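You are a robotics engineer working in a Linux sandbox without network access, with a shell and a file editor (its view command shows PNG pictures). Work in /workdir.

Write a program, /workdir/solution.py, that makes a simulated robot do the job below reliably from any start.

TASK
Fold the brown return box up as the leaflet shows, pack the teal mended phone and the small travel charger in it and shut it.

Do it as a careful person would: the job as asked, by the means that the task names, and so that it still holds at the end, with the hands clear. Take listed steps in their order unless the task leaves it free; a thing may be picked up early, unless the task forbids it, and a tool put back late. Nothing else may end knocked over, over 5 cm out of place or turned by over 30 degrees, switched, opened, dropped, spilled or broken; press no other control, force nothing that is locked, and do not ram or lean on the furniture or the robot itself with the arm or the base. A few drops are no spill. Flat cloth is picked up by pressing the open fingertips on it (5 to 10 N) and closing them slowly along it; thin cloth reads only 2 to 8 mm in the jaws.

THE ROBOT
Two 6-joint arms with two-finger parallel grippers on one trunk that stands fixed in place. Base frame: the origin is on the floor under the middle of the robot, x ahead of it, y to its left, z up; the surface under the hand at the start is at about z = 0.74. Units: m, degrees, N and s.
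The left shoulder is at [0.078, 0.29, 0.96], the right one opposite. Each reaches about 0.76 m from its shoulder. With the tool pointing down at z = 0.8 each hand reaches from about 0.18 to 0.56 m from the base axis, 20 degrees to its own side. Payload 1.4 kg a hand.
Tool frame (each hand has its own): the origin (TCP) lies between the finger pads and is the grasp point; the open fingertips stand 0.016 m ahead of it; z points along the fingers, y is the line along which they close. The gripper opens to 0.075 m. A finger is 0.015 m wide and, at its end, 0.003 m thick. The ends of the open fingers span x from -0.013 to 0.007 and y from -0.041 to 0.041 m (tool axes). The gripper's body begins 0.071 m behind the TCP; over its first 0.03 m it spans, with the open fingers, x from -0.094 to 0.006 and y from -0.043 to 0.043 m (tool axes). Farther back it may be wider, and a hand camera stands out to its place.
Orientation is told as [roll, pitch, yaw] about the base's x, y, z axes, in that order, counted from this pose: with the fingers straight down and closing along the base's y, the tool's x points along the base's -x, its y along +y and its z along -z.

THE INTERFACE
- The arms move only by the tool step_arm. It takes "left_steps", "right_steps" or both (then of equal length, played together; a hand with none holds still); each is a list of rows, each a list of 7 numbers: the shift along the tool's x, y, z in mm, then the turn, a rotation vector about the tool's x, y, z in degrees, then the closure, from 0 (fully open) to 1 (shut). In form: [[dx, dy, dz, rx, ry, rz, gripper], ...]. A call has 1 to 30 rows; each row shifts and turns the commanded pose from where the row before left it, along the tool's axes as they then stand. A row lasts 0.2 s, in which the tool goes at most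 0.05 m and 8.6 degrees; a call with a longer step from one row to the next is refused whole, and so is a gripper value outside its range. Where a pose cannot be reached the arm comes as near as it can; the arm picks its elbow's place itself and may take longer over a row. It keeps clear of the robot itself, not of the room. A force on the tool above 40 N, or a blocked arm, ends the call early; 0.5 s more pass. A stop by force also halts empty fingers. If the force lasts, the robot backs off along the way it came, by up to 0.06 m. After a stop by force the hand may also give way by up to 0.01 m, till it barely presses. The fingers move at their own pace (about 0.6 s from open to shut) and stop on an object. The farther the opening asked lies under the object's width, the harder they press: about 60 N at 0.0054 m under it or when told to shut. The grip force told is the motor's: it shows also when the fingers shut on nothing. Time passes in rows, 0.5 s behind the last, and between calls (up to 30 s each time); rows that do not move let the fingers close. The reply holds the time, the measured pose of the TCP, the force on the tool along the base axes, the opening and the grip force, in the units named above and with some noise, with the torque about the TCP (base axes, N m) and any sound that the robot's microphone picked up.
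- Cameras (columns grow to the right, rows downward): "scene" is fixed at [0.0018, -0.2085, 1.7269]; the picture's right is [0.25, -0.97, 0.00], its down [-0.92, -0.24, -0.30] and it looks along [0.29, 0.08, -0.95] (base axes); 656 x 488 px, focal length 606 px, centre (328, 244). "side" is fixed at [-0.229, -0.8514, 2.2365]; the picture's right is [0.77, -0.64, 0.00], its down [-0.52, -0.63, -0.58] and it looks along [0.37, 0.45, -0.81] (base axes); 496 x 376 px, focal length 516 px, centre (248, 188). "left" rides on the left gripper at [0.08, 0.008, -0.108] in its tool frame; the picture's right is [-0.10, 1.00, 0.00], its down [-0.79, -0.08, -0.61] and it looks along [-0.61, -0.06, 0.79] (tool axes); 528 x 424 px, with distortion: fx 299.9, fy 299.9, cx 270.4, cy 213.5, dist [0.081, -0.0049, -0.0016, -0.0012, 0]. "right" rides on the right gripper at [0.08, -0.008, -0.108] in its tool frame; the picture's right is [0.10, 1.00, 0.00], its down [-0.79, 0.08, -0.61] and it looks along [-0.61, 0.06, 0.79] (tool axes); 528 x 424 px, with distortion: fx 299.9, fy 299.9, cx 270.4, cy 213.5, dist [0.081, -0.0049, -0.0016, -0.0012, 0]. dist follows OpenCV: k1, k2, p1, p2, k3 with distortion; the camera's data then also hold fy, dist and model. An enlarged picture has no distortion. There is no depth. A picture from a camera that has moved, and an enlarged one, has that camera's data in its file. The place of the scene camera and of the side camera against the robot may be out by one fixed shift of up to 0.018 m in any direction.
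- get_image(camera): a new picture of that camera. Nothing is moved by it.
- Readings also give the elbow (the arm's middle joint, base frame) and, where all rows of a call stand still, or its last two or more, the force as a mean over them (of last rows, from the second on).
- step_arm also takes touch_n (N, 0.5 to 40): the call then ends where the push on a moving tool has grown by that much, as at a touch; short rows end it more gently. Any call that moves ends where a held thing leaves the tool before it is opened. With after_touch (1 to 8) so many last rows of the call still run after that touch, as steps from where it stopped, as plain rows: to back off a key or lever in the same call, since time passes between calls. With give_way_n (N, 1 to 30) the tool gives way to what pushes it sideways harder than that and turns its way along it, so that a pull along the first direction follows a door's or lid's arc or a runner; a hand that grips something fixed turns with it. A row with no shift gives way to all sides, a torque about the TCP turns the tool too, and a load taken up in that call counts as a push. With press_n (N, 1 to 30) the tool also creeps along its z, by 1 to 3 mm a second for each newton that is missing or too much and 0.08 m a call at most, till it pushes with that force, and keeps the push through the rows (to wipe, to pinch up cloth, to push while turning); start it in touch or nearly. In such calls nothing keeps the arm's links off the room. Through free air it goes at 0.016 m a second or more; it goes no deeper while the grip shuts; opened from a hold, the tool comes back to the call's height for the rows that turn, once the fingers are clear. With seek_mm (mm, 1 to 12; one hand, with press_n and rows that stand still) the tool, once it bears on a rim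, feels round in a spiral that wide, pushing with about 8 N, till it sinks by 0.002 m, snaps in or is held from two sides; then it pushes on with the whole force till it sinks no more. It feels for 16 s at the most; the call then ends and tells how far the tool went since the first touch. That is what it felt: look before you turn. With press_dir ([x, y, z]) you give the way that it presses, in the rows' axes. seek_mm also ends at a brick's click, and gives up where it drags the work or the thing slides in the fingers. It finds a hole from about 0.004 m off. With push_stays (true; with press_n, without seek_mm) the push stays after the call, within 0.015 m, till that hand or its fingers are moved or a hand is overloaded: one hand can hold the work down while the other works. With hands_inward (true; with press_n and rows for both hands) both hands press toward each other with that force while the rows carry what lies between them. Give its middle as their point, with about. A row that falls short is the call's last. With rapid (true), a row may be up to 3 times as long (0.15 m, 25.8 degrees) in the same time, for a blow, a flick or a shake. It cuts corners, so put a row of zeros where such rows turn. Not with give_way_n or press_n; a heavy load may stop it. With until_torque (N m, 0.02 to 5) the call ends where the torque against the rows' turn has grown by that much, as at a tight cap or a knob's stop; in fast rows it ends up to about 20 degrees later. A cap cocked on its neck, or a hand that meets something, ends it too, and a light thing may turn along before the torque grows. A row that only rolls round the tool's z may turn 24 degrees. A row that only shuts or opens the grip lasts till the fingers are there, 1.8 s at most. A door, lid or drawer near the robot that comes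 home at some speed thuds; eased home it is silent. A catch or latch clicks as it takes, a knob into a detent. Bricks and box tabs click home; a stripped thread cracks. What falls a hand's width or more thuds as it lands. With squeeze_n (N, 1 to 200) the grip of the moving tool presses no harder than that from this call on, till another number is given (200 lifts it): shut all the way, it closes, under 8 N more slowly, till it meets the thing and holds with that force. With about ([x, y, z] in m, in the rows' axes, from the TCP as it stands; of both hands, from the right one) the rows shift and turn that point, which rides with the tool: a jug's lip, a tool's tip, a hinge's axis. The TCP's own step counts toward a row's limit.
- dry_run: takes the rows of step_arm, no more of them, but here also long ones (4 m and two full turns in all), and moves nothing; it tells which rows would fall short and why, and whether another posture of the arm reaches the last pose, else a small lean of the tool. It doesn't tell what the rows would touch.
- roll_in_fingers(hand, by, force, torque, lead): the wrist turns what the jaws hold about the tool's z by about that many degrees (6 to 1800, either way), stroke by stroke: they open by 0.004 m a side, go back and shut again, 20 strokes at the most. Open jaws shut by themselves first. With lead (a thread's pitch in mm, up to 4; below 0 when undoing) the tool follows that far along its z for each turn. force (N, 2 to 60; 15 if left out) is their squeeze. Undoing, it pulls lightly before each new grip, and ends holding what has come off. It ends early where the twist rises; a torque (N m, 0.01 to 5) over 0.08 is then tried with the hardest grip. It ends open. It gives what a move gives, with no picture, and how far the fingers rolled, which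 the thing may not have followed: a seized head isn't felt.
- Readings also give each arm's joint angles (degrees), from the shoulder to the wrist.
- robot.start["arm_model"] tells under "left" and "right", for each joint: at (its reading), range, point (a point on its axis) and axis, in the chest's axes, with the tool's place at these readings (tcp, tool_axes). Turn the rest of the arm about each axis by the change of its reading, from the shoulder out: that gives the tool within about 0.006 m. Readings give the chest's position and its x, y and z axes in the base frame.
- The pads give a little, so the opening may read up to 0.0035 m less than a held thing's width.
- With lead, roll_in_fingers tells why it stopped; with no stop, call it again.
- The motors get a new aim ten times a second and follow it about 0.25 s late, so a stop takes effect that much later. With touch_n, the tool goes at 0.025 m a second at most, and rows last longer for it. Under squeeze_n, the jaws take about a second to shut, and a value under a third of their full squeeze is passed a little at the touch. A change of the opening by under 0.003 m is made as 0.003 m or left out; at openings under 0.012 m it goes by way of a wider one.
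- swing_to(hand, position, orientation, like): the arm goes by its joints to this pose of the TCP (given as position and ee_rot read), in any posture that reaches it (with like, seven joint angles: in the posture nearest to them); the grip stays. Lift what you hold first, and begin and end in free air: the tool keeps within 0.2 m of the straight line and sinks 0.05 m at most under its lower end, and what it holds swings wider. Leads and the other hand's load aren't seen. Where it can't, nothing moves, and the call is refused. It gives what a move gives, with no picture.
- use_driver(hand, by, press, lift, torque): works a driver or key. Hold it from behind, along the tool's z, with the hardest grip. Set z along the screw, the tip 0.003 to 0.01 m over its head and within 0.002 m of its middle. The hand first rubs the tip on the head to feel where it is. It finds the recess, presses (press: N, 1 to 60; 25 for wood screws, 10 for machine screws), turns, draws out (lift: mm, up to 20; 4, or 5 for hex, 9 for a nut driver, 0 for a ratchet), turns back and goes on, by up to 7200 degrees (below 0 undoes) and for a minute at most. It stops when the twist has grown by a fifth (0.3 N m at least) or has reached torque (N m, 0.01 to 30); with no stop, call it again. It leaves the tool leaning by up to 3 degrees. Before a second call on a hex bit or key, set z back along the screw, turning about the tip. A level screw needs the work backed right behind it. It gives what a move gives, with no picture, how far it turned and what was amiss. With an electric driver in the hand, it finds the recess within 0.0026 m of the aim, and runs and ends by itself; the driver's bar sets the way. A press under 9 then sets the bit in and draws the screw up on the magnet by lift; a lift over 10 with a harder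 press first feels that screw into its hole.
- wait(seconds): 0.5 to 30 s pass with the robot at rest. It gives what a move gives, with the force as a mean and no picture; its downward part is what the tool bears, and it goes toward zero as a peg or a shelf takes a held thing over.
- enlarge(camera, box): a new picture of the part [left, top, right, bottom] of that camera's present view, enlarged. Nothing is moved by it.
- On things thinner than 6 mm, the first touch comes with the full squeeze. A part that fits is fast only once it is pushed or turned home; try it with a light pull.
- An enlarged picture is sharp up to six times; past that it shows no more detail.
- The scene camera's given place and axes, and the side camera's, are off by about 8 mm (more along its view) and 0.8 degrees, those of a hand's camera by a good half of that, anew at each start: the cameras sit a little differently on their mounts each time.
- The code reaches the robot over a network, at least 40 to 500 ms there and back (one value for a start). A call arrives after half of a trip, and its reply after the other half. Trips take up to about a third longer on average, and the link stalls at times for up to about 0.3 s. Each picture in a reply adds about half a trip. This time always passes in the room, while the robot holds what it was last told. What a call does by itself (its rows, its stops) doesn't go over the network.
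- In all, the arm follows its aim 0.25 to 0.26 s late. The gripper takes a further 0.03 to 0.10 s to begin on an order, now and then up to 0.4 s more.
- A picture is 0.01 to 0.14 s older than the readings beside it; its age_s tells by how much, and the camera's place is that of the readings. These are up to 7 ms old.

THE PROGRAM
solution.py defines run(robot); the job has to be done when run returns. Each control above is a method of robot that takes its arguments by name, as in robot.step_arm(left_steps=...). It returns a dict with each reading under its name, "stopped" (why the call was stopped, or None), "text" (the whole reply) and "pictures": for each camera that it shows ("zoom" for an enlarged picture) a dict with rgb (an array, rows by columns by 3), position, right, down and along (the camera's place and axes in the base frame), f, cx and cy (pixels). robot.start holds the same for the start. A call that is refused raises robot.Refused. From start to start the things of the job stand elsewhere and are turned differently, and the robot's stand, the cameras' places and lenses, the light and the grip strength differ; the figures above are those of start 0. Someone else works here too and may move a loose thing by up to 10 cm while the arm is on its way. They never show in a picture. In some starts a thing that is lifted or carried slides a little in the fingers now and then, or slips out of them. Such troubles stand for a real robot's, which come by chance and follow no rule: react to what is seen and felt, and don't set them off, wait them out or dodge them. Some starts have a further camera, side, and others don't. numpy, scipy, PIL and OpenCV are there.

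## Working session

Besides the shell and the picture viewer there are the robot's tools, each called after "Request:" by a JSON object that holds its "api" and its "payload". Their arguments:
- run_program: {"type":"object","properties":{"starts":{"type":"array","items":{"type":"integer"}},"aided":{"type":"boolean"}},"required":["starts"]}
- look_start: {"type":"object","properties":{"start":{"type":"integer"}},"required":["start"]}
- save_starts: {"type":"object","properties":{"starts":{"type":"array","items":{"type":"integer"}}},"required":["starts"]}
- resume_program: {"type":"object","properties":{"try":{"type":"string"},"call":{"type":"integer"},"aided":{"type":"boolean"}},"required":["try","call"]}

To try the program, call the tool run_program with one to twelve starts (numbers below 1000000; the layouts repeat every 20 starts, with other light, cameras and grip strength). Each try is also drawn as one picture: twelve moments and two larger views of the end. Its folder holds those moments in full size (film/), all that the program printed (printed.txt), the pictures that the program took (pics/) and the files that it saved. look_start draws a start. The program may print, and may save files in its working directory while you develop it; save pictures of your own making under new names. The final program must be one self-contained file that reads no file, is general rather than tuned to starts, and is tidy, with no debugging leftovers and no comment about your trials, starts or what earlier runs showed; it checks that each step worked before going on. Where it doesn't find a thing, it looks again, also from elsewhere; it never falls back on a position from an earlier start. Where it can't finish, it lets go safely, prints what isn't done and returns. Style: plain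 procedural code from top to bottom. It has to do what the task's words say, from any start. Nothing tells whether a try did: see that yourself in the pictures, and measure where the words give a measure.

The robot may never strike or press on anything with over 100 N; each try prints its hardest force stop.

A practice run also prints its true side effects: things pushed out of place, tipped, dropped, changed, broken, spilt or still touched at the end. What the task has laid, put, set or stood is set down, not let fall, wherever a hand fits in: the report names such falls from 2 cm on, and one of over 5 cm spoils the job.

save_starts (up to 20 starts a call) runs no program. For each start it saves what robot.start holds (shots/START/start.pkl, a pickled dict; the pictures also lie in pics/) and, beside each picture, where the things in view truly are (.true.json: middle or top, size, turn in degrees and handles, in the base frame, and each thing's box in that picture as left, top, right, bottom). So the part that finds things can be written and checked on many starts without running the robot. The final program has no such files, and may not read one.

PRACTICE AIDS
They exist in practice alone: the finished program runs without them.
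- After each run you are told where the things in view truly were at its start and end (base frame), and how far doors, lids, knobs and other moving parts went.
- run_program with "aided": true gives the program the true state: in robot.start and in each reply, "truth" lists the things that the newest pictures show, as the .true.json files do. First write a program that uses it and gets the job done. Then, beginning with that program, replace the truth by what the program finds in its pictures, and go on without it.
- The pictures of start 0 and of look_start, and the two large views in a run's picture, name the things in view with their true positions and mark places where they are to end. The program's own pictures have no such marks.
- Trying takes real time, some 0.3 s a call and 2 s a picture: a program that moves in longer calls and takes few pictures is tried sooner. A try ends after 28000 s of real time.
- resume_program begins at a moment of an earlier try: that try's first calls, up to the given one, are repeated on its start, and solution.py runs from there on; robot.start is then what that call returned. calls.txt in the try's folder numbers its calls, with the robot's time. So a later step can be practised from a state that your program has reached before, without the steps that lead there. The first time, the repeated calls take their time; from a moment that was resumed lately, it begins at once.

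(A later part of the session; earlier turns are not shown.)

```bash
cd /workdir; cat src/dev.py src/c_box.py src/e_cal.py src/c_fit.py
```

```text
# ---------------------------------------------------------------- development only
import pickle, time, os
np.set_printoptions(suppress=True, precision=1, linewidth=200)


class Counted:
    def __init__(self, robot, n=0):
        self.robot, self.n, self.start, self.Refused, self.last = robot, n, robot.start, robot.Refused, robot.start

    def __getattr__(self, name):
        def call(**kw):
            self.n += 1
            self.last = getattr(self.robot, name)(**kw)
            if S.get("forces") and name == "step_arm":
                h = S["forces"]
                print(self.n, np.array(self.last[h + "_wrist_force"]), np.array(self.last[h + "_torque"]) * 100, np.array(self.last[h + "_position"]) * 1000)
            for l in self.last["text"].splitlines():
                if "heard" in l: print(">>", self.n, l[7:30], end=" ")
            return self.last
        return call


def ckpt(name):
    pickle.dump(({k: v for k, v in S.items() if k != "robot"}, S["robot"].n), open(f"ck_{name}.pkl", "wb"))
    open("ck.txt", "a").write(f"{name} {S['robot'].n}\n")


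def restore(robot, path):
    state, n = pickle.load(open(path, "rb"))
    S.clear(); S.update(state); S["robot"] = Counted(robot, n)
    if "near" not in S: S["near"] = 0.25


def auto(robot):
    import glob
    for d in sorted(glob.glob("/workdir/runs/*_start*"), reverse=True)[:400]:
        if not os.path.exists(d + "/ck.txt") or not os.path.exists(d + "/calls.txt"): continue
        times = {l.split()[0]: float(l.split()[1]) for l in open(d + "/calls.txt") if l[0].isdigit()}
        for name, n in [l.split() for l in open(d + "/ck.txt")][::-1]:
            if abs(times.get(n, -9) - robot.start["time_s"]) < 0.2:
                state, m = pickle.load(open(f"{d}/ck_{name}.pkl", "rb"))
                if m == int(n) and all(norm(np.subtract(state["reply"][h + "_position"], robot.start[h + "_position"])) < 0.008 for h in HANDS):
                    restore(robot, f"{d}/ck_{name}.pkl")
                    return name
    raise RuntimeError("no checkpoint")


def truth():
    return {t["name"].replace("brown return box", "").strip() or "box": t for t in S["robot"].last.get("truth", [])}


def tell(label="", *hands):
    t = truth()
    s = label
    for k, v in t.items():
        pass
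    for h in hands:
        s += f" {h[0]}{np.int32(np.round(inbox_(tip(h)[:3, 3])))} w{S[h]['width'] * 1000:.0f} F{np.int32(np.round(S['reply'][h + '_wrist_force']))}"
    if "box" in t: s += " " + box_off(t)
    s += " | " + ", ".join(f"{abbr(short(k))} {v['now']:.0f}" for k, v in sorted(t.items()) if "now" in v and abs(v["now"]) > 2.9 and not any(w in k for w in S.get("mute", ["back ear"])))
    snd = {k: v for k, v in S["reply"].items() if "sound" in k or "hear" in k}
    print(s, snd or "")


def keep(name, picture):
    pickle.dump((picture, truth(), {k: S[k] for k in ("box", "angles", "gauge") if k in S}), open(f"p_{name}.pkl", "wb"))
    cv2.imwrite(f"p_{name}.png", picture["rgb"][..., ::-1])


def snap(name, r=0.15, c=None):
    c = S["box"][:3, 3] if c is None else c
    keep(name, look_closely(c + corners((-r * 700, r * 700), (-r * 700, r * 700), (0, 40))))


def short(k):
    return {"front wall": "front", "wall top": "top", "inner wall": "inner", "back wall": "back", "lid flap": "flap"}.get(k, k.replace("lid wing", "wing"))


def cheat(name="seen"):
    """Follow the box by the truth (aided runs only)."""
    p = look_closely(spot(0, 30) + corners((-190, 190), (-190, 190), (0, 40)))
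    t = truth()
    if "box" in t:
        T = lying(*t["box"]["centre"][:2], t["box"]["yaw"] * DEG)
        if "gauge" not in S: S["gauge"] = S["box"] @ inv(T)
        S["box"] = S["gauge"] @ T
    for k, v in t.items():
        if "now" in v: S["angles"][short(k)] = v["now"]
    if name:
        keep(f"{S['robot'].n:04d}_" + name.replace(" ", "_"), p); tell(f"{S['robot'].n} {name}:")


def peek(label, *hands):
    if not any(w in label for w in S.get("peeks", [])): return
    p = look(hands[0])
    t = truth()
    keep(f"{S['robot'].n}_" + label.replace(" ", "_"), p)
    tell(label, *hands)




def inbox_(p):
    return carry(inv(S["box"]), p) * 1000


def trace(hand, T):
    p = look(S["trace"] if S["trace"] in HANDS else hand)
    keep(f"{S['robot'].n}_tr", p)
    t = truth()
    print(f"w{S[hand]['width'] * 1000:.0f}", inbox_(tip(hand)[:3, 3]), inbox_(tip(hand)[:3, 3]) - inbox_(T[:3, 3]), "F", inbox_(np.array(S["reply"][hand + "_wrist_force"]) / 1000 + S["box"][:3, 3]),
          box_off(t), ", ".join(f"{short(k).replace('left ', 'L').replace('right ', 'R')} {v['now']:.0f}" for k, v in t.items() if "now" in v and abs(v["now"]) > 2.9 and any(w in k for w in S.get("watch", [""]))))


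def model_force(hand):
    q = S[hand]["q"]; T = true_tip(hand, q)
    J = np.array([np.r_[(true_tip(hand, q + e * 1e-5) - T)[:3, 3], rotvec(true_tip(hand, q + e * 1e-5)[:3, :3] @ T[:3, :3].T)] for e in np.eye(6)]) / 1e-5
    return inbox_(np.linalg.solve(J, STIFFNESS * (S[hand]["aim"] - q))[:3] / 1000 + S["box"][:3, 3])


def extra():
    return [l for l in S["reply"]["text"].splitlines() if not l.startswith(("left", "right", "chest", "time"))]


def abbr(k):
    return k.replace("left ", "L").replace("right ", "R").replace(" ear", "E").replace("front", "fr").replace("back", "bk")


def report(pictures, state, match, seen):
    t = truth()
    n = S["robot"].n
    line = f"{n} {str(S.get('what'))[:6]}" + f" m{match * 100:.0f}/{seen * 100:.0f}" * int(match < 0.96 or seen < 0.75) + f" {state['x']:.0f},{state['y']:.0f},{state['yaw']:.0f}"
    if "box" in t and "gauge" in S:
        T = S["gauge"] @ lying(*t["box"]["centre"][:2], t["box"]["yaw"] * DEG)
        e = np.array([state['x'] - T[0, 3] * 1000, state['y'] - T[1, 3] * 1000, wrap(state['yaw'] * DEG - yaw_of(T)) / DEG])
        if np.abs(e).max() > 1.6: line += f" ERR {e}"
        if t["box"]["tilt"]: line += f" TILT {t['box']['tilt']}"
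    now = {short(k): v["now"] for k, v in t.items() if "now" in v}
    old = S.get("before", state)
    for k in CREASES:
        off = k in now and abs(now[k] - state[k]) > (7 if k not in S["caught"] else 12)
        if off or abs(state[k] - old[k]) > 6 and k not in S["caught"]:
            line += f" {abbr(k)} {state[k]:.0f}" + (f"({now[k]:.0f}{'!' * off})" if k in now else "")
    print(line)
    for i, p in enumerate(pictures):
        name = f"{n:04d}_{i}_" + re.sub(r"\W", "_", str(S.get("what")))[:12]
        p = {k: v for k, v in p.items() if k not in ("card", "flutes", "unsure")}
        pickle.dump((p, t, dict({k: S[k] for k in ("box", "angles", "gauge", "touched", "caught", "before") if k in S}, state=state)), open(f"p_{name}.pkl", "wb"))
        cv2.imwrite(f"p_{name}.png", p["rgb"][..., ::-1])


def gauge():
    look_at_blank()
    t = truth()
    if "box" in t: S["gauge"] = S["box"] @ inv(lying(*t["box"]["centre"][:2], t["box"]["yaw"] * DEG))


def box_off(t):
    if "box" not in t or "gauge" not in S: return ""
    D = inv(S["box"]) @ S["gauge"] @ lying(*t["box"]["centre"][:2], t["box"]["yaw"] * DEG)
    return f"box{D[0, 3] * 1000:+.0f}{D[1, 3] * 1000:+.0f}{yaw_of(D) / DEG:+.0f}t{t['box']['tilt']}"


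def polar(hand, H, label):
    if not S.get("trace"):
        return print(label, end=" ")
    keep(f"{S['robot'].n}_tr", look(hand))
    t = {short(k): v for k, v in truth().items()}
    name = S["touched"][-1][0]
    q = S[hand]["q"]; T = true_tip(hand, q)
    J = np.array([np.r_[(true_tip(hand, q + e * 1e-5) - T)[:3, 3], rotvec(true_tip(hand, q + e * 1e-5)[:3, :3] @ T[:3, :3].T)] for e in np.eye(6)]) / 1e-5
    rest = (S[hand]["aim"] - q - S[hand]["load"]) / friction(hand, q)
    if name in t:
        a = t[name]["now"] * DEG
        c = carry(inv(H), carry(S["gauge"], t[name]["centre"])) * 1000
        half = 19.7 if "side" in name else 15.8
        p = carry(inv(H), tip(hand)[:3, 3]) * 1000
        root = c - half * np.array([np.cos(a), 0, np.sin(a)])
        label += f" true {a / DEG:.0f} r{(p - root) @ (np.cos(a), 0, np.sin(a)):.0f} n{(p - root) @ (-np.sin(a), 0, np.cos(a)):.0f} root {root[0]:.0f},{root[2]:.0f}"
    print(label)


def where():
    import traceback
    return "/".join(f"{f.name[:9]}:{f.lineno}" if i == 0 else f.name[:9] for i, f in enumerate(
        [f for f in traceback.extract_stack()[::-1] if f.name not in ("where", "log", "send", "follow", "go", "settle", "<lambda>", "travel", "come_to")][:2]))


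def log(aims, was):
    with open("log.pkl", "ab") as f:
        for h in aims:
            pickle.dump((S["robot"].n, h, where(), np.array(aims[h]), was[h], S[h]["q"], S[h]["load"], S[h].get("goal"), S[h]["fix"], S["reply"][h + "_wrist_force"]), f)


# ---------------------------------------------------------------- the folding box

# Each panel's parent, the middle of its crease (mm) and the way in which it lies from there.
CREASES = {"front": ("base", (0, -61.6), (0, -1)), "top": ("front", (0, -100.7), (0, -1)), "inner": ("top", (0, -107.7), (0, -1)),
           "back": ("base", (0, 61.6), (0, 1)), "lid": ("back", (0, 100.5), (0, 1)), "flap": ("lid", (0, 213.6), (0, 1))}
SIDES = {"left": -1, "right": 1}
for side, s in SIDES.items():
    CREASES[side + " side"] = ("base", (s * 81.5, 0), (s, 0))
    CREASES[side + " front ear"] = (side + " side", (s * 101.9, -58.1), (0, -1))
    CREASES[side + " back ear"] = (side + " side", (s * 101.9, 58.1), (0, 1))
    CREASES[side + " wing"] = ("lid", (s * 77, 160), (s, 0))


def other(side):
    return "left" if side == "right" else "right"


def flat_crease(name):
    _, middle, way = CREASES[name]
    return frame(rz(np.arctan2(way[1], way[0])), (middle[0] / 1000, middle[1] / 1000, 0))


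def placed(name, box=None, angles=None):
    """The move that takes a panel from the flat blank's axes to where it is in the room."""
    box, angles = S["box"] if box is None else box, S["angles"] if angles is None else angles
    if name == "base":
        return box
    return crease(name, box, angles) @ frame(ry(-angles[name] * DEG)) @ inv(flat_crease(name))


def crease(name, box=None, angles=None):
    """A crease's frame: x where its panel would lie unfolded, y along it, z toward the inside of the box."""
    return placed(CREASES[name][0], box, angles) @ flat_crease(name)


def spot(u, v, z=0.0):
    return carry(S["box"], np.array([u, v, z]) / 1000)


def heading(v):
    return np.arctan2(v[1], v[0]) / DEG


# ---------------------------------------------------------------- getting one's bearings

# Views of the blank for a hand camera: the hand's pitch, roll and turn (degrees), and the distance.
SURVEY = [(5, 0, 0, .36), (0, 0, 60, .3), (25, 25, 50, .26), (30, 0, 0, .2), (25, -25, -50, .26), (0, 0, -60, .28), (0, 0, 0, .22)]


def look_at_blank():
    return look_closely(carry(S["box"], np.c_[OUTLINE * 1.1, 0 * OUTLINE[:, 0]]))


def find_blank():
    for _ in range(3):
        S["scene"] = look("scene")
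        _, S["box"] = search_blank(S["scene"])
        S["spells"].append(S["box"])
        if use_view(look_at_blank()):
            return calibrate()
        S["spells"].pop()
    raise Unfinished("the flat box is not to be seen")


def blank_has_stayed():
    fit = fit_blank(look_at_blank(), S["box"])
    if fit is None:
        return False
    moved = inv(S["scene_views"][-1]["seen"]) @ fit[0]
    shift = S["scene_views"][-1]["pose"][:3, :3] @ (fit[0] - S["scene_views"][-1]["seen"])[:3, 3]
    sight = unit(S["box"][:3, 3] - S["scene"]["pose"][:3, 3])
    return norm(np.cross(shift, sight)) < 0.002 and abs(yaw_of(moved)) < 1 * DEG


def survey(hand):
    middle = carry(S["box"], (0, 0.02, 0))
    way = np.arctan2(*(middle - ARM_FOOT[hand])[1::-1])
    for i, (pitch, roll, turn, distance) in enumerate(SURVEY):
        turns = (rz(way) @ ry(-(pitch + more) * DEG) @ rx(roll * DEG) @ POINT_DOWN @ rz(turn * DEG) for more in range(0, 40, 5))
        T = next((T for T in (viewpoint(hand, middle, R, distance) for R in turns) if slack(hand, T) > 3), None)
        if T is not None:
            a, b = S[hand]["aim"], joints_for(hand, T)
            send({hand: list(np.linspace(a, b, int(np.abs(b - a).max() / (6 * DEG)) + 2)[1:]) + [b] * 2})
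            if use_view(look(hand)) and len(S[hand]["views"]) == 1:
                calibrate()
    go(hand, shifted(tip(hand), UP * 0.08), park(hand))


def get_bearings():
    """Find the blank and the board's edge, and calibrate both arms on views of the blank."""
    S.update(spells=[], scene_views=[], errors=np.zeros(42), angles=dict.fromkeys(CREASES, 0.0), touched=[], caught=set())
    for hand in HANDS:
        swing(hand, park(hand))
    find_blank()
    for hand in HANDS:
        for _ in range(3):
            S[hand]["views"] = []
            survey(hand)
            if blank_has_stayed() and len(S[hand]["views"]) > 3:
                break
            print("   again", hand, len(S[hand]["views"]))
            S[hand]["views"] = []
            find_blank()
        else:
            raise Unfinished(f"the {hand} hand's camera does not show the box")
    r = calibrate()
    S["calibrated"] = True
    S["edge"], S["near"] = find_board(S["scene"])
    if S["edge"] is None:
        S["edge"], S["near"] = find_board(look_closely(corners((250, 750), (-100, 400), (1000 * BOARD_Z,))))
    if S["edge"] is None:
        raise Unfinished("the board's edge is not to be seen")
    print("cal", round(np.sqrt((r ** 2).mean()), 2), round(np.abs(r).max(), 1), [(len(S[h]["views"]), len(S[h]["apexes"])) for h in HANDS], "edge", S["edge"][1, 3].round(3), round(yaw_of(S["edge"]) / DEG), S["near"].__round__(3))


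# ---------------------------------------------------------------- seeing the box as it is folded

def mirrored(half):
    return half + [(-u, v) for u, v in half[::-1]]


PANELS = {"base": mirrored([(81.5, -61.6), (81.5, 61.6)]), "front": mirrored([(83.3, -100.7), (83.3, -61.6)]),
          "top": mirrored([(79, -107.7), (79, -100.7)]), "inner": mirrored([(60.5, -148.3), (75.8, -145.3), (78.7, -107.7)]),
          "back": mirrored([(82, 61.6), (82, 100.5)]), "lid": mirrored([(78.3, 100.5), (78.3, 213.6)]),
          "flap": mirrored([(72.3, 213.6), (60.5, 245.3)])}
for side, s in SIDES.items():
    for part, shape in {"side": [(81.5, -59), (121, -59), (121, 59), (81.5, 59)],
                        "front ear": [(84.8, -109.3), (109.3, -109.3), (119, -89.5), (119, -58.1), (84.8, -58.1)],
                        "back ear": [(85, 58.1), (119, 58.1), (119, 85), (109, 105), (85, 105)],
                        "wing": [(77, 107), (88.3, 111.3), (99, 123), (108.4, 141), (108.4, 195.5), (77, 208.5)]}.items():
        PANELS[f"{side} {part}"] = [(s * u, v) for u, v in shape[::s]]
CORNERS = np.array([shape + shape[-1:] * (6 - len(shape)) for shape in PANELS.values()]) / 1000
SLABS = np.concatenate([np.pad(CORNERS, ((0, 0), (0, 0), (0, 1)), constant_values=z) for z in (-CARD / 2, CARD / 2)], 1)
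OUTWARD = (np.roll(CORNERS, -1, 1) - CORNERS)[..., ::-1] * (1, -1)
HINGES = {name: (flat_crease(name), inv(flat_crease(name))) for name in CREASES}


def ribbon_samples():
    """Points on the cut edges that show the card's flutes, with their normals and their panels' numbers."""
    samples = [(i, point, normal) for i, name in enumerate(PANELS) if " " in name
               for point, normal in zip(*edge_samples(np.array(PANELS[name]) / 1000, 0.003, 0.015)) if normal[0] * np.sign(point[0]) > 0.8]
    owners, points, normals = map(np.array, zip(*samples))
    return owners, np.c_[points, 0 * owners], np.c_[normals, 0 * owners]


RIBBON_PANELS, RIBBON_POINTS, RIBBON_NORMALS = ribbon_samples()


def panel_moves(state):
    moves = {"base": lying(state["x"] / 1000, state["y"] / 1000, state["yaw"] * DEG)}
    for name, (parent, _, _) in CREASES.items():
        moves[name] = moves[parent] @ HINGES[name][0] @ frame(ry(-state[name] * DEG)) @ HINGES[name][1]
    return np.array([moves[name] for name in PANELS])


def slab_corners(moves):
    return SLABS @ moves[:, :3, :3].transpose(0, 2, 1) + moves[:, None, :3, 3]


def silhouette(picture, moves):
    mask = np.zeros(picture["rgb"].shape[:2], np.uint8)
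    for spots in np.int32(np.clip(project(picture, slab_corners(moves)), -4000, 4000) * 16):
        cv2.fillConvexPoly(mask, cv2.convexHull(spots), 1, shift=4)
    return mask


def ribbons(picture, moves):
    """Where the cut edges fall in the picture, and how squarely each shows; 0 where a panel hides it."""
    R, eye = moves[:, :3, :3], picture["pose"][:3, 3]
    X = np.einsum("nij,nj->ni", R[RIBBON_PANELS], RIBBON_POINTS) + moves[RIBBON_PANELS, :3, 3]
    facing = np.einsum("nij,nj->ni", R[RIBBON_PANELS], RIBBON_NORMALS) @ unit(eye - X[0])
    start, end = (X - moves[:, None, :3, 3]) @ R, (eye - moves[:, None, :3, 3]) @ R
    share = start[..., 2:] / (start[..., 2:] - end[..., 2:])
    hits = (start + share * (end - start))[..., :2]
    inside = (hits @ OUTWARD.transpose(0, 2, 1) <= (CORNERS * OUTWARD).sum(2)[:, None]).all(2)
    covered = (inside & (share[..., 0] > 1e-4) & (share[..., 0] < 1)).any(0)
    return project(picture, X), np.clip(1.6 * facing - 0.4, 0, 1) * ~covered


def read_card(picture):
    """Add to a picture its grain (mm per pixel), and how much each pixel looks like card and like a cut edge."""
    grain = 1000 * norm(picture["pose"][:3, 3] - S["box"][:3, 3]) / picture["f"]
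    warm = warmth(picture)
    grey = np.percentile(warm[~picture["hidden"]], 25)
    brown = np.percentile(warm[~picture["hidden"]], 97)
    card = np.clip((warm - (grey + 0.6 * (brown - grey))) / (0.15 * (brown - grey)), -1, 1)
    body = np.zeros(card.shape, np.uint8)
    for shape in BODY if "hand" not in picture else ():
        cv2.fillConvexPoly(body, cv2.convexHull(np.int32(np.clip(project(picture, shape), -9000, 9000))), 1)
    card = np.where((body > 0) & (card < 0), 0.3 * card, card) * ~picture["hidden"]
    light = cv2.GaussianBlur(np.log(picture["rgb"][..., 0].astype(np.float32) + 8), (0, 0), 0.55 / grain)
    slope_x, slope_y = (cv2.Sobel(light, -1, *order, scale=1 / (8 * grain)) for order in ((1, 0), (0, 1)))
    a, b, c = (cv2.GaussianBlur(part, (0, 0), 1.3 / grain) for part in (slope_x ** 2, slope_x * slope_y, slope_y ** 2))
    flutes = np.sqrt(np.maximum((a + c) / 2 - np.hypot((a - c) / 2, b), 0))
    flutes *= cv2.dilate(np.uint8(card > 0), np.ones((int(6 / grain) | 1,) * 2, np.uint8))
    flutes = np.minimum(flutes / max(np.percentile(flutes[flutes > 0], 98.5), 0.04), 1.3)
    picture.update(grain=grain, card=np.float32(card), flutes=np.float32(flutes), unsure=picture["hidden"] | (body > 0))
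    return picture


def agreement(pictures, state):
    """How well the box in this state explains the pictures, in square millimetres."""
    moves, total = panel_moves(state), 0.0
    for picture in pictures:
        mask = silhouette(picture, moves)
        spots, facing = ribbons(picture, moves)
        total += cv2.mean(picture["card"], mask)[0] * cv2.countNonZero(mask) * picture["grain"] ** 2
        total += 24 * facing @ np.nan_to_num(sample(picture["flutes"], spots[None])[0] - 0.25)
    return total


def shift_roughly(picture, state, turns):
    """The best place for the box's silhouette anywhere in the picture, turned by one of these angles."""
    step = max(1, round(3 / picture["grain"]))
    card = cv2.blur(picture["card"], (step, step))[::step, ::step]
    size = [2 * n for n in card.shape]
    spectrum, best = np.fft.rfft2(card, size), (-np.inf,)
    for turn in turns:
        mask = silhouette(picture, panel_moves({**state, "yaw": state["yaw"] + turn}))[::step, ::step]
        scores = np.fft.irfft2(spectrum * np.fft.rfft2(mask, size).conj(), size)
        best = max(best, (scores.max(), turn, np.unravel_index(scores.argmax(), size)))
    shift = step * ((np.array(best[2]) + card.shape) % size - card.shape)[::-1]
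    middle = np.array([state["x"], state["y"], 1000 * BOARD_Z + 15]) / 1000
    slopes = project(picture, middle + np.eye(3)[:2] / 1000) - project(picture, middle)
    dx, dy = np.linalg.solve(slopes.T, shift)
    return {**state, "x": state["x"] + dx, "y": state["y"] + dy, "yaw": state["yaw"] + best[1]}


def fit_state(pictures, state, groups):
    """Search each group of creases through all their angles, and polish the pose and all angles in smaller and smaller steps."""
    expected = dict(state)
    searched = {name for group in groups for name in group}
    free = [name for name in CREASES if name in searched or state[name] > 15 and name not in S["caught"]]

    def merit(state):
        return agreement(pictures, state) - sum(min(abs(state[name] - expected[name]), 20) * (1.5 if name in searched else 3) for name in free)

    def polish(state, steps):
        best = merit(state)
        for step in steps:
            for name in ["x", "y", "yaw"] + free:
                for sense in (1, -1):
                    while True:
                        trial = {**state, name: state[name] + sense * step * {"x": 1, "y": 1, "yaw": 0.5}.get(name, 2)}
                        score = merit(trial)
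                        if score <= best or name in CREASES and not 0 <= trial[name] < 125:
                            break
                        state, best = trial, score
        return state

    state = polish(state, (2, 1))
    for group in groups:
        grid = itertools.product(range(0, 116, 3 * len(group) + len(group) // 3 * 5), repeat=len(group))
        state = max([state] + [{**state, **dict(zip(group, angles))} for angles in grid], key=merit)
    return polish(state, (2, 1, 1, 0.5, 0.5, 0.25))


def outline_match(picture, state):
    """The share of the box's outline that has card just inside and none just outside, and the share that is in view."""
    mask = silhouette(picture, panel_moves(state))
    inside, outside = (cv2.distanceTransform(m, cv2.DIST_L2, 3) * picture["grain"] for m in (mask, 1 - mask))
    rim, ring = (inside > 3) & (inside < 5.5), (outside > 3) & (outside < 5.5)
    seen = ~picture["unsure"]
    wrong = (rim & seen & (picture["card"] < 0)).sum() + (ring & seen & (picture["card"] > 0)).sum()
    return 1 - 2 * wrong / (((rim | ring) & seen).sum() + 1), ((rim | ring) & seen).sum() / ((rim | ring).sum() + 1)


def box_state():
    return {**S["angles"], "x": S["box"][0, 3] * 1000, "y": S["box"][1, 3] * 1000, "yaw": yaw_of(S["box"]) / DEG}
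```

```bash
cd /workdir; cat src/b_see.py; ls runs/154_start31; cat w/sub.py w/mont.py
```

```text
# ---------------------------------------------------------------- the blank (mm; u to its right, v toward the lid)

HALF_OUTLINE = [
    (27.5, -145.3), (30.5, -148.3), (60.5, -148.3), (63, -145.3), (75.8, -145.3), (78.7, -107.7), (79, -102),
    (83.3, -102), (83.3, -68), (82, -62), (82.5, -59), (84.8, -59), (84.8, -109.3), (109.3, -109.3), (119, -89.5),
    (119, -59), (121, -59), (121, 59), (119, 59), (119, 85), (109, 105), (85, 105), (85, 59), (82, 59), (82, 102),
    (78.3, 102), (78.3, 107.3), (83.5, 108.2), (88.3, 111.3), (96.3, 119.5), (102.5, 129), (108.4, 141),
    (108.4, 195.5), (78.3, 208), (78.3, 215), (72.3, 215.5), (60.5, 245.3)]
OUTLINE = np.array(HALF_OUTLINE + [(-u, v) for u, v in HALF_OUTLINE[::-1]]) / 1000


def edge_samples(polygon, step, shortest):
    """Points along a polygon's longer edges, with the outward normals."""
    turn = np.sign(cv2.contourArea(polygon.astype(np.float32), True))
    points, normals = [], []
    for a, b in zip(polygon, np.roll(polygon, -1, 0)):
        length = norm(b - a)
        if length >= shortest:
            n = max(1, int((length - 0.003) / step))
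            for t in (np.arange(n) + 0.5) / n:
                points.append(a + (b - a) * (0.0015 + t * (length - 0.003)) / length)
                normals.append(turn * np.array([b[1] - a[1], a[0] - b[0]]) / length)
    return np.array(points), np.array(normals)


def lying(x, y, yaw):
    return frame(rz(yaw), (x, y, BOARD_Z + CARD / 2))


# ---------------------------------------------------------------- cameras

def camera_frame(picture):
    u, _, v = np.linalg.svd(np.stack([picture["right"], picture["down"], picture["along"]], 1))
    return frame(u @ v, picture["position"])


def pixels(picture, X):
    """Where points given in the camera's own axes fall in the picture."""
    depth = np.maximum(X[..., 2], 1e-3)
    x, y = X[..., 0] / depth, X[..., 1] / depth
    if picture.get("dist") is not None:
        k1, k2, p1, p2, k3 = picture["dist"]
        r2 = np.minimum(x * x + y * y, 4)
        k = 1 + r2 * (k1 + r2 * (k2 + r2 * k3))
        x, y = x * k + 2 * p1 * x * y + p2 * (r2 + 2 * x * x), y * k + p1 * (r2 + 2 * y * y) + 2 * p2 * x * y
    return np.stack([picture["cx"] + picture["f"] * x, picture["cy"] + picture.get("fy", picture["f"]) * y], -1)


def project(picture, X):
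    return pixels(picture, carry(inv(picture["pose"]), X))


def hand_camera(hand, q, side, fix=None):
    fix = S[hand]["fix"] if fix is None else fix
    return true_tip(hand, q, side, fix) @ S[hand]["mount"] @ nudge(fix[12:18])


def look(camera):
    picture = dict(S["robot"].get_image(camera=camera)["pictures"][camera])
    if camera in HANDS:
        picture.update(hand=camera, q=S[camera]["q"], side=play_side(camera), width=S[camera]["width"])
        picture["pose"] = hand_camera(camera, picture["q"], picture["side"])
    else:
        picture["pose"] = camera_frame(picture) @ nudge(S.get("scene_fix", np.zeros(6)))
    picture["hidden"] = robot_mask(picture)
    return picture


def look_closely(points):
    """An enlarged part of the scene camera's view that holds these points."""
    view = S["scene"]
    spots = project(view, points)
    middle, half = (spots.max(0) + spots.min(0)) / 2, (spots.max(0) - spots.min(0)) / 2 + 8
    size = np.array(view["rgb"].shape[1::-1])
    half = size * np.clip((half / size).max(), 1 / 12, 0.5)
    middle = np.clip(middle, half, size - half)
    box = [int(v) for v in (*(middle - half), *(middle + half))]
    picture = dict(S["robot"].enlarge(camera="scene", box=box)["pictures"]["zoom"])
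    picture["pose"] = camera_frame(picture) @ nudge(S.get("scene_fix", np.zeros(6)))
    picture["hidden"] = robot_mask(picture)
    return picture


def corners(xs, ys, zs):
    return np.array([(x, y, z) for x in xs for y in ys for z in zs]) / 1000


BODY = [corners((-80, 75), (-130, 130), (1480,)), corners((-90, 170), (-450, 450), (860,))]     # the robot's head and shelf


def hand_shapes(width):
    """Convex pieces of a gripper, in the axes of its fingertips."""
    shapes = []
    for s in (-1, 1):
        half = width * 500
        cuts = [corners((back, 7), (s * half, s * (half + thick)), (-depth,))
                for depth, back, thick in ((0, -6, 2.5), (29, -32, 8), (52, -55, 18), (77, -98, 28), (90, -98, 28))]
        shapes += [np.vstack(pair) for pair in zip(cuts, cuts[1:])]
    return shapes + [corners((-98, 10), (-48 - width * 100, 48 + width * 100), (-82, -112))]


def arm_shapes(hand):
    """Convex pieces of a whole arm as it stands, in the base frame."""
    T = tip(hand)
    shapes = [carry(T, s) for s in hand_shapes(S[hand]["width"])]
    shapes += [carry(T, corners((-80, -8), (-36, 36), (-110, -165))), carry(T, corners((-20, 80), (-2, 18), (-117, -133))),
               carry(T, corners((72, 112), (-20, 24), (-106, -146)))]
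    joints = links(hand, S[hand]["q"])[:4]
    ball = np.vstack([corners((-577, 577), (-577, 577), (-577, 577)), np.eye(3), -np.eye(3)])
    for a, b, radius in zip(joints, joints[1:], (0.06, 0.055, 0.065)):
        shapes.append(np.vstack([a + ball * radius, b + ball * radius]))
    return shapes


def robot_mask(picture):
    """The part of a picture that the robot may cover."""
    mask = np.zeros(picture["rgb"].shape[:2], np.uint8)
    for hand in HANDS:
        shapes = arm_shapes(hand)
        for shape in shapes[:9] if picture.get("hand") == hand else shapes:
            X = carry(inv(picture["pose"]), shape)
            if (X[:, 2] > 0.01).sum() > 2:
                spots = np.clip(pixels(picture, X[X[:, 2] > 0.01]), -5000, 5000)
                cv2.fillConvexPoly(mask, cv2.convexHull(spots.astype(np.int32)), 1)
    grow = 9 if S.get("calibrated") else 31
    return cv2.dilate(mask, np.ones((grow, grow), np.uint8)) > 0


def sample(image, spots):
    spots = spots.astype(np.float32)
    return cv2.remap(image, spots[..., 0], spots[..., 1], cv2.INTER_LINEAR, borderValue=(np.nan,) * 3)


def brownness(picture):
    rgb = cv2.GaussianBlur(picture["rgb"].astype(np.float32), (0, 0), 0.7)
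    return rgb[..., 0] - rgb[..., 2]


def steepest_fall(image, spots, normals, reach):
    """How far along each normal the image falls most steeply, and by how much."""
    steps = np.arange(-reach - 1, reach + 1.01, 0.5)
    profile = sample(image, spots[:, None] + steps[None, :, None] * normals[:, None])
    fall = profile[:, :-4] - profile[:, 4:]
    seen = np.isfinite(fall[:, fall.shape[1] // 2])
    fall = np.nan_to_num(fall)
    i, k = np.arange(len(fall)), np.clip(fall.argmax(1), 1, fall.shape[1] - 2)
    a, b, c = fall[i, k - 1], fall[i, k], fall[i, k + 1]
    return steps[2:-2][k] + 0.5 * np.clip(0.5 * (a - c) / np.minimum(a - 2 * b + c, -1e-6), -1, 1), b * seen


def from_above(picture, image, xs, ys, z):
    """The image as a map of the plane at height z: rows along x, columns along y."""
    x, y = np.meshgrid(xs, ys, indexing="ij")
    X = carry(inv(picture["pose"]), np.stack([x, y, np.full_like(x, z)], -1))
    spots = pixels(picture, X)
    spots[X[..., 2] < 0.02] = -9
    return sample(image, spots)


def warmth(picture):
    rgb = cv2.GaussianBlur(picture["rgb"].astype(np.float32), (0, 0), 0.8)
    return (rgb[..., 0] - rgb[..., 2]) / (rgb[..., 0] + rgb[..., 2] + 10)


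def search_blank(picture):
    """The best match of the blank's outline on the table, and how clearly it stands out."""
    cell, half = 0.005, 56
    xs, ys = np.arange(-0.1, 1.0, cell), np.arange(-0.5, 0.75, cell)
    image = warmth(picture)
    image[picture["hidden"]] = np.nan
    view = from_above(picture, image, xs, ys, BOARD_Z + CARD)
    known = np.isfinite(view).astype(np.float32)
    view = np.nan_to_num(view)
    best = (-1, None)
    for yaw in np.arange(0, 360, 5) * DEG:
        inside = np.zeros((2 * half + 1,) * 2, np.uint8)
        cv2.fillPoly(inside, [np.int32(((OUTLINE @ rz(yaw)[:2, :2].T)[:, ::-1] / cell + half) * 16)], 1, shift=4)
        around = cv2.dilate(inside, np.ones((9, 9), np.uint8)) - inside
        rim = inside - cv2.erode(inside, np.ones((9, 9), np.uint8))
        means = []
        for part in (rim, around):
            part = (part / part.sum()).astype(np.float32)
            share = cv2.matchTemplate(known, part, cv2.TM_CCORR)
            means.append(cv2.matchTemplate(view, part, cv2.TM_CCORR) / np.maximum(share, 0.01))
        score = (means[0] - means[1]) * np.sqrt(np.clip(share, 0, 1)) * (share > 0.4)
        i, j = np.unravel_index(score.argmax(), score.shape)
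        if score[i, j] > best[0]:
            best = (score[i, j], lying(xs[i + half], ys[j + half], yaw))
    return best


def aim_roughly(picture, image, pose, points, normals):
    """Turn the camera so that the blank's outline best parts the card from what lies around it."""
    turns = Rotation.from_rotvec(corners(range(-10, 11), range(-10, 11), range(-6, 7, 2)) * 1000 * DEG).as_matrix()
    inner, outer = (carry(pose, np.c_[points, 0 * points[:, 0]] + s * normals) @ turns.transpose(0, 2, 1) for s in (-0.004, 0.004))
    fall = sample(image, pixels(picture, inner)) - sample(image, pixels(picture, outer))
    return frame(turns[(np.nansum(fall, 1) / (np.isfinite(fall).sum(1) + 40)).argmax()]) @ pose


def fit_blank(picture, guess, reaches=(30, 20, 10, 5, 3, 3)):
    """The flat blank's pose in the camera's axes, by its outline, with the weight that it deserves."""
    points, normals = edge_samples(OUTLINE, 0.003, 0.008)
    keep = (np.abs(np.abs(points[:, 0]) - 0.0835) > 0.0035) | (np.abs(points[:, 1]) > 0.11)
    points, normals = points[keep], np.c_[normals[keep], np.zeros(keep.sum())]
    image = brownness(picture)
    image[picture["hidden"]] = np.nan
    pose = inv(picture["pose"]) @ guess
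    if "hand" in picture:
        pose, reaches = aim_roughly(picture, image, pose, points, normals), (16, 12, 8, 5, 3, 3)
    first = pose
    for reach in reaches:
        facing = ((inv(pose)[:2, 3] - points) * normals[:, :2]).sum(1) > 0
        X = np.c_[points, np.where(facing, -CARD / 2, CARD / 2)]
        spots = pixels(picture, carry(pose, X))
        along = pixels(picture, carry(pose, X + np.cross(UP, normals) * 0.001)) - spots
        across = along[:, ::-1] * (1, -1) / np.maximum(np.linalg.norm(along, axis=1), 1e-9)[:, None]
        across *= np.sign((across * (pixels(picture, carry(pose, X + normals * 0.001)) - spots)).sum(1))[:, None]
        offset, fall = steepest_fall(image, spots, across, reach)
        good = (fall > 8) & (carry(pose, X)[:, 2] > 0.02)
        if good.sum() < 40:
            return None
        X, across, found = X[good], across[good], (spots + offset[:, None] * across)[good]
        for _ in range(4):
            misses = [((pixels(picture, carry(pose @ nudge(x), X)) - found) * across).sum(1)
                      for x in np.vstack([np.zeros(6), np.eye(6) * 1e-5])]
            miss, J = misses[0], (np.array(misses[1:]) - misses[0]).T / 1e-5
            weight = 1 / (1 + (miss / max(0.5, reach / 6)) ** 2) ** (2 if reach < 8 else 1)
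            H = J.T @ (J * weight[:, None])
            prior = np.diag([1e3, 1e3, 1e3, 1e3, 1e3, 1e2]) * reach ** 2
            moved = inv(first) @ pose
            pull = prior @ np.r_[moved[:3, 3], rotvec(moved[:3, :3])]
            pose = pose @ nudge(-np.linalg.solve(H + prior, J.T @ (weight * miss) + pull))
    close = np.abs(miss) < 1
    if close.sum() < 50 or close.mean() < 0.7:
        return None
    return pose, np.linalg.inv(H + np.eye(6))


def find_edge(picture, image, T, along, across, slopes, least):
    """The line along T's x at which the board gives way to the bright table on its +y side: a frame on it, or None."""
    view = from_above({**picture, "pose": inv(T) @ picture["pose"]}, image, along, across, 0)
    dark = np.maximum(np.roll(view, 12, 1), np.roll(view, 30, 1)) < 0.25
    rise = np.clip(np.nan_to_num(np.roll(view, -3, 1) - np.roll(view, 3, 1)), 0, 0.4) * (dark & (np.roll(view, -8, 1) > 0.2))
    rows = np.arange(len(along))
    lines = np.vstack([np.arange(30, len(across) - 10)[:, None] + np.int32(np.round(slope * along * 1000)) for slope in slopes])
    lines = np.clip(lines, 8, len(across) - 9)
    scores = rise[rows, lines].sum(1)
    if scores.max() < least:
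        return None
    columns = lines[scores.argmax()]
    near = rise[rows[:, None], columns[:, None] + np.arange(-7, 8)] ** 2
    good = near.max(1) > 0.4 * np.percentile(near.max(1)[near.max(1) > 0], 70)
    found = (across[columns] + near @ np.arange(-7, 8) / np.maximum(near.sum(1), 1e-9) / 1000)[good]
    dx, dy, x, y = cv2.fitLine(np.float32(np.c_[along[good], found] * 1000), cv2.DIST_WELSCH, 1.0, 0.01, 0.001).ravel()
    slope = np.clip(dy / dx, min(slopes), max(slopes))
    return T @ frame(rz(np.arctan(slope)), (0, (y - x * slope) / 1000, 0))


def find_board(picture):
    """A frame on the board's left edge at about x = 0.4, whose y points off the board, and the x at which the board begins.
    A near edge that the robot hides is too near to matter."""
    image = np.log(cv2.GaussianBlur(picture["rgb"].astype(np.float32).sum(2), (0, 0), 0.7) + 10)
    blank = np.zeros(image.shape, np.uint8)
    cv2.fillPoly(blank, [np.int32(project(picture, carry(S["box"], np.c_[OUTLINE, 0 * OUTLINE[:, 0]])))], 1)
    image[picture["hidden"] | (cv2.dilate(blank, np.ones((11, 11), np.uint8)) > 0)] = np.nan
    image -= np.nanpercentile(from_above(picture, image, np.arange(0.38, 0.52, 0.004), np.arange(-0.25, 0.12, 0.004), BOARD_Z), 35)
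    slopes, first = np.arange(-0.16, 0.16, 0.004), -0.15
    start = frame(p=(0.4, 0, BOARD_Z))
    near = find_edge(picture, image, start @ frame(rz(90 * DEG)), np.arange(-0.33, 0.15, 0.004), np.arange(-0.08, 0.26, 0.001), slopes, 14)
    if near is not None:
        start = start @ frame(rz(yaw_of(near) - 90 * DEG))
        slopes, first = np.arange(-2, 3) * 0.004, (inv(start) @ near)[0, 3]
    edge = find_edge(picture, image, start, np.arange(first, first + 0.55, 0.004), np.arange(0.07, 0.46, 0.001), slopes, 3)
    if edge is None:
        return None, None
    return edge @ frame(p=(0.4 - edge[0, 3], 0, 0)), edge[0, 3] + first


def find_apexes(picture):
    """The corners of the two open fingertips, where they show against something bright."""
    image = cv2.GaussianBlur(picture["rgb"][..., 0].astype(np.float32), (0, 0), 0.7)
    found = []
    for s in (-1, 1):
        T = inv(S[picture["hand"]]["mount"])
        guess = pixels(picture, carry(T, np.array([APEX * (1, s, 1), APEX * (1, s, 1) + (0, s * 0.0044, -0.024)])))
        x, y = guess[0].astype(int)
        patch = image[y - 50:y + 60, x - 45:x + 45]
        low, high = np.percentile(patch, [4, 60])
        dark = (patch < (low + high) / 2).astype(np.uint8)
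        count, labels = cv2.connectedComponents(cv2.morphologyEx(dark, cv2.MORPH_OPEN, np.ones((4, 4), np.uint8)))
        finger = labels == np.bincount(labels[-1], minlength=count + 1)[1:].argmax() + 1
        rows, columns = np.nonzero(finger)
        if high < 2 * low or not len(rows) or not 10 < rows.min() < 90 or finger[rows.min() + 6].sum() > 22:
            return None
        top = np.array([columns[rows <= rows.min() + 1].mean() + x - 45, rows.min() + y - 50.0])
        down = unit(guess[1] - guess[0])
        out = s * np.array([down[1], -down[0]])
        edge = top + np.arange(7, 26)[:, None] * down
        offset, fall = steepest_fall(-image, edge, np.tile(out, (len(edge), 1)), 6)
        slope, side = np.polyfit(np.arange(7, 26), offset, 1)
        end, fall_end = steepest_fall(-image, top + (side - np.arange(2, 4.1))[:, None] * out, np.tile(-down, (3, 1)), 4)
        if min(fall.min(), fall_end.min()) < 0.2 * (high - low) or abs(slope) > 0.15:
            return None
        found.append(top + side * out - end.mean() * down)
    return np.array(found)


# ---------------------------------------------------------------- calibration

APEX = np.array([0.005, 0.0406, -0.0003])      # outer corner of an open fingertip on the camera's side
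# Per arm: joint zeros, shift and tilt of its foot, shift and turn of its camera on the mount.
FIX_GUESS = np.r_[np.zeros(10), -1.0 * DEG, np.zeros(7)]
FIX_SPREAD = np.r_[np.array([1, 1, 1, 3, 3, 3]) * DEG, [0.005] * 3, np.array([0.2, 0.3, 0.05]) * DEG,
                   [0.006] * 3, [0.4 * DEG] * 3]
SCENE_SPREAD = np.r_[[0.012] * 3, [0.8 * DEG] * 3]
VIEW_NOISE = np.diag(np.r_[[0.0005] * 3, [0.1 * DEG] * 3] ** 2)


def use_view(picture, reaches=(30, 20, 10, 5, 3, 3)):
    """Add a picture of the flat blank to what the calibration goes by."""
    fit = fit_blank(picture, S["box"], reaches)
    if fit is None:
        return False
    hand = picture.get("hand")
    view = dict(seen=fit[0], weight=np.linalg.cholesky(np.linalg.inv(fit[1] + VIEW_NOISE)).T, spell=len(S["spells"]) - 1)
    if hand:
        S[hand]["views"].append(dict(view, q=picture["q"], side=picture["side"]))
        apexes = find_apexes(picture) if picture["width"] > 0.074 else None
        if apexes is not None:
            S[hand]["apexes"].append(apexes)
            S[hand]["lens"] = {k: picture[k] for k in ("f", "fy", "cx", "cy", "dist") if k in picture}
    else:
        S["scene_views"].append(dict(view, pose=camera_frame(picture)))
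    return True


def calibrate():
    """Find the errors of both arms and of the cameras, and the blank's places, that explain all views best."""
    def unpack(x):
        fixes = {hand: FIX_GUESS + FIX_SPREAD * x[18 * i:18 * i + 18] for i, hand in enumerate(HANDS)}
        return fixes, SCENE_SPREAD * x[36:42], [lying(*p) for p in x[42:].reshape(-1, 3) * 0.01]

    def misfit(view, camera, box):
        D = inv(view["seen"]) @ inv(camera) @ box
        return view["weight"] @ np.r_[D[:3, 3], cv2.Rodrigues(D[:3, :3])[0].ravel()]

    def misfits(x):
        fixes, scene, boxes = unpack(x)
        out = [misfit(v, v["pose"] @ nudge(scene), boxes[v["spell"]]) for v in S["scene_views"]]
        for hand in HANDS:
            out += [misfit(v, hand_camera(hand, v["q"], v["side"], fixes[hand]), boxes[v["spell"]]) for v in S[hand]["views"]]
            if S[hand]["apexes"]:
                X = carry(inv(S[hand]["mount"] @ nudge(fixes[hand][12:])), [APEX * (1, -1, 1), APEX])
                out.append((pixels(S[hand]["lens"], X) - np.median(S[hand]["apexes"], 0)).ravel() / 0.4)
        return np.concatenate(out + [x[:42]])

    start = np.r_[S["errors"], np.ravel([(*T[:2, 3], yaw_of(T)) for T in S["spells"]]) * 100]
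    result = least_squares(misfits, start, loss="soft_l1", f_scale=2.0, xtol=1e-5, ftol=1e-4, max_nfev=25)
    fixes, S["scene_fix"], S["spells"] = unpack(result.x)
    S["errors"], S["box"] = result.x[:42], S["spells"][-1]
    S["scene"]["pose"] = camera_frame(S["scene"]) @ nudge(S["scene_fix"])
    for hand in HANDS:
        S[hand]["fix"] = fixes[hand]
    return result.fun


def viewpoint(hand, target, R, distance):
    """The fingertips' pose from which the hand camera has the target just ahead of the fingers."""
    return frame(R, target - R @ (S[hand]["mount"][:3, 3] + distance * unit([-0.38, 0, 0.92])))


def park(hand):
    return frame(tool(-UP, [-1, 0, 0]), (0.22, 0.46 if hand == "left" else -0.46, 0.96))
calls.txt
ck.txt
ck_117.pkl
ck_136.pkl
ck_59.pkl
ck_cal.pkl
ck_first.pkl
film
film.png
log.pkl
p_0059_0_lay_the_blan.pkl
p_0059_0_lay_the_blan.png
p_0117_0_first.pkl
p_0117_0_first.png
p_0136_0_move_the_box.pkl
p_0136_0_move_the_box.png
p_0159_0_move_the_box.pkl
p_0159_0_move_the_box.png
p_0160_0_move_the_box.pkl
p_0160_0_move_the_box.png
p_0167_0_move_the_box.pkl
p_0167_0_move_the_box.png
p_0167_1_move_the_box.pkl
p_0167_1_move_the_box.png
p_0168_0_move_the_box.pkl
p_0168_0_move_the_box.png
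p_0176_0_move_the_box.pkl
p_0176_0_move_the_box.png
p_0176_1_move_the_box.pkl
p_0176_1_move_the_box.png
p_150_blocked.pkl
p_150_blocked.png
pics
printed.txt
solution.py
def sub(p,*pairs):
    p='/workdir/src/'+p; s=open(p).read()
    for a,b in pairs:
        assert s.count(a)==1,(p,a,s.count(a))
        s=s.replace(a,b)
    open(p,'w').write(s)
import sys,cv2,numpy as np
def mont(files,out,cols=2,w=656,gain=1.0):
    ims=[]
    for f in files:
        im=cv2.imread(f) if isinstance(f,str) else f
        h=int(w*0.78)
        s=min(w/im.shape[1],h/im.shape[0]); im=cv2.resize(im,None,fx=s,fy=s,interpolation=cv2.INTER_AREA if s<1 else cv2.INTER_CUBIC)
        if gain!=1: im=(255*(im/255.)**(1/gain)).astype(np.uint8)
        c=np.zeros((h,w,3),np.uint8); c[:im.shape[0],:im.shape[1]]=im[:h,:w]
        if isinstance(f,str): cv2.putText(c,f.split('/')[-1][:-4],(4,16),0,.55,(0,255,255),1,cv2.LINE_AA)
        ims.append(c)
    while len(ims)%cols: ims.append(0*ims[0])
    cv2.imwrite(out,np.vstack([np.hstack(ims[i:i+cols]) for i in range(0,len(ims),cols)]))
if __name__=='__main__':
    mont(sys.argv[4:],'/workdir/w/m.png',int(sys.argv[1]),int(sys.argv[2]),float(sys.argv[3]))
```

```bash
cd /workdir; cat runs/154_start31/printed.txt | head -30; cat w/t60.py; sed -n 115,160p runs/154_start31/calls.txt | cut -c1-170; python3 w/mont.py 3 520 1.3 runs/154_start31/p_0117_0_first.png runs/154_start31/p_0136_0_move_the_box.png runs/154_start31/p_150_blocked.png runs/154_start31/p_0159_0_move_the_box.png runs/154_start23/p_*blocked.png
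```

```text
cal 0.71 2.3 [(7, 3), (7, 5)] edge 0.305 -3 0.324
59 lay th 374,227,-99
f 2.1 r 28 f 2.1 c -1 117 first 375,230,-99 ERR [-0.9 -2.   0.3] Rside 72(70)
136 move t 366,216,-4 ERR [-1.6  0.2  0.4]
blocked l[48 56 19] w14 F[-6 -2 11] box-23+123-41t2 | Rside 62 
off slide_box:1317/until [-63.1 -37.2  -1.2] [  8.6  30.3 114.2  32.8  16.5  20.4] [  2.    1.1  -0.4 -13.9  -7.2  -6.8] [  1.5  -0.1  -1.2 -13.2  -6.5  -6.1] 0.035
Could not move the box this time: something is in the way of the left hand
>> 153 thud 159 move t m26/91 417,533,102 ERR [609.1 172.   21. ] TILT 178 Rside 53
160 move t m15/90 556,627,137 ERR [747.6 265.8  56. ] TILT 178 Rside 21
167 move t m12/100 597,634,142 ERR [789.  272.7  61. ] TILT 178 Rside 25 RfrE 36 RbkE 46 Rwing 85
168 move t m13/95 630,557,102 ERR [822.2 195.1  21. ] TILT 178 fr 39 LfrE 28 Rside 21 RfrE 41 Rwing 36
176 move t m21/91 561,608,128 ERR [752.7 246.   47. ] TILT 178 fr 45 LfrE 46 Lwing 10 Rside 9 RfrE 46 Rwing 24
NOT DONE: the box is not to be made out
import sys, pickle; sys.path.insert(0, "/workdir"); sys.path.insert(0, "/workdir/w")
from solution import *
def recs(d):
    f = open(f"/workdir/runs/{d}/log.pkl", "rb")
    while True:
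        try: yield pickle.load(f)
        except EOFError: return
d, a, b = sys.argv[1], int(sys.argv[2]), int(sys.argv[3])
np.set_printoptions(precision=1, suppress=True, linewidth=220, sign="+", floatmode="fixed")
for n, h, wh, aims, was, q, load, goal, fix, F in recs(d):
    if a <= n <= b:
        S[h] = dict(fix=fix)
        print(n, h[0], wh[:14], "q", q / DEG, "moved", (q - was[h] if isinstance(was, dict) else q - was) / DEG, "err", (joints_for(h, goal) - q) / DEG, "lead/fr", (aims[-1] - q - load) / friction(h, q), "ld", load / DEG)
115 177.5 s step_arm
116 178.4 s swing_to
117 178.5 s enlarge
118 179.1 s dry_run
119 180.0 s step_arm
120 182.8 s step_arm
121 185.1 s step_arm
122 185.9 s step_arm
123 186.9 s step_arm
124 187.7 s step_arm
125 189.7 s step_arm
126 190.6 s step_arm
127 191.4 s step_arm
128 192.2 s step_arm
129 195.1 s step_arm
130 201.8 s step_arm
131 204.0 s step_arm
132 205.5 s step_arm
133 206.9 s step_arm
134 211.4 s step_arm
135 212.2 s swing_to
136 212.4 s enlarge
137 213.0 s dry_run
138 213.9 s step_arm
139 218.5 s step_arm
140 220.8 s step_arm
141 221.6 s step_arm
142 222.4 s step_arm
143 223.3 s step_arm
144 225.3 s step_arm
145 226.2 s step_arm
146 227.0 s step_arm
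147 227.9 s step_arm
148 230.9 s step_arm
149 237.4 s step_arm
150 237.5 s get_image
151 239.0 s step_arm
152 241.3 s step_arm
153 243.4 s step_arm
154 244.4 s step_arm
155 245.5 s step_arm
156 247.3 s step_arm
157 248.1 s swing_to
158 249.0 s swing_to
159 249.1 s enlarge
160 249.7 s enlarge
```

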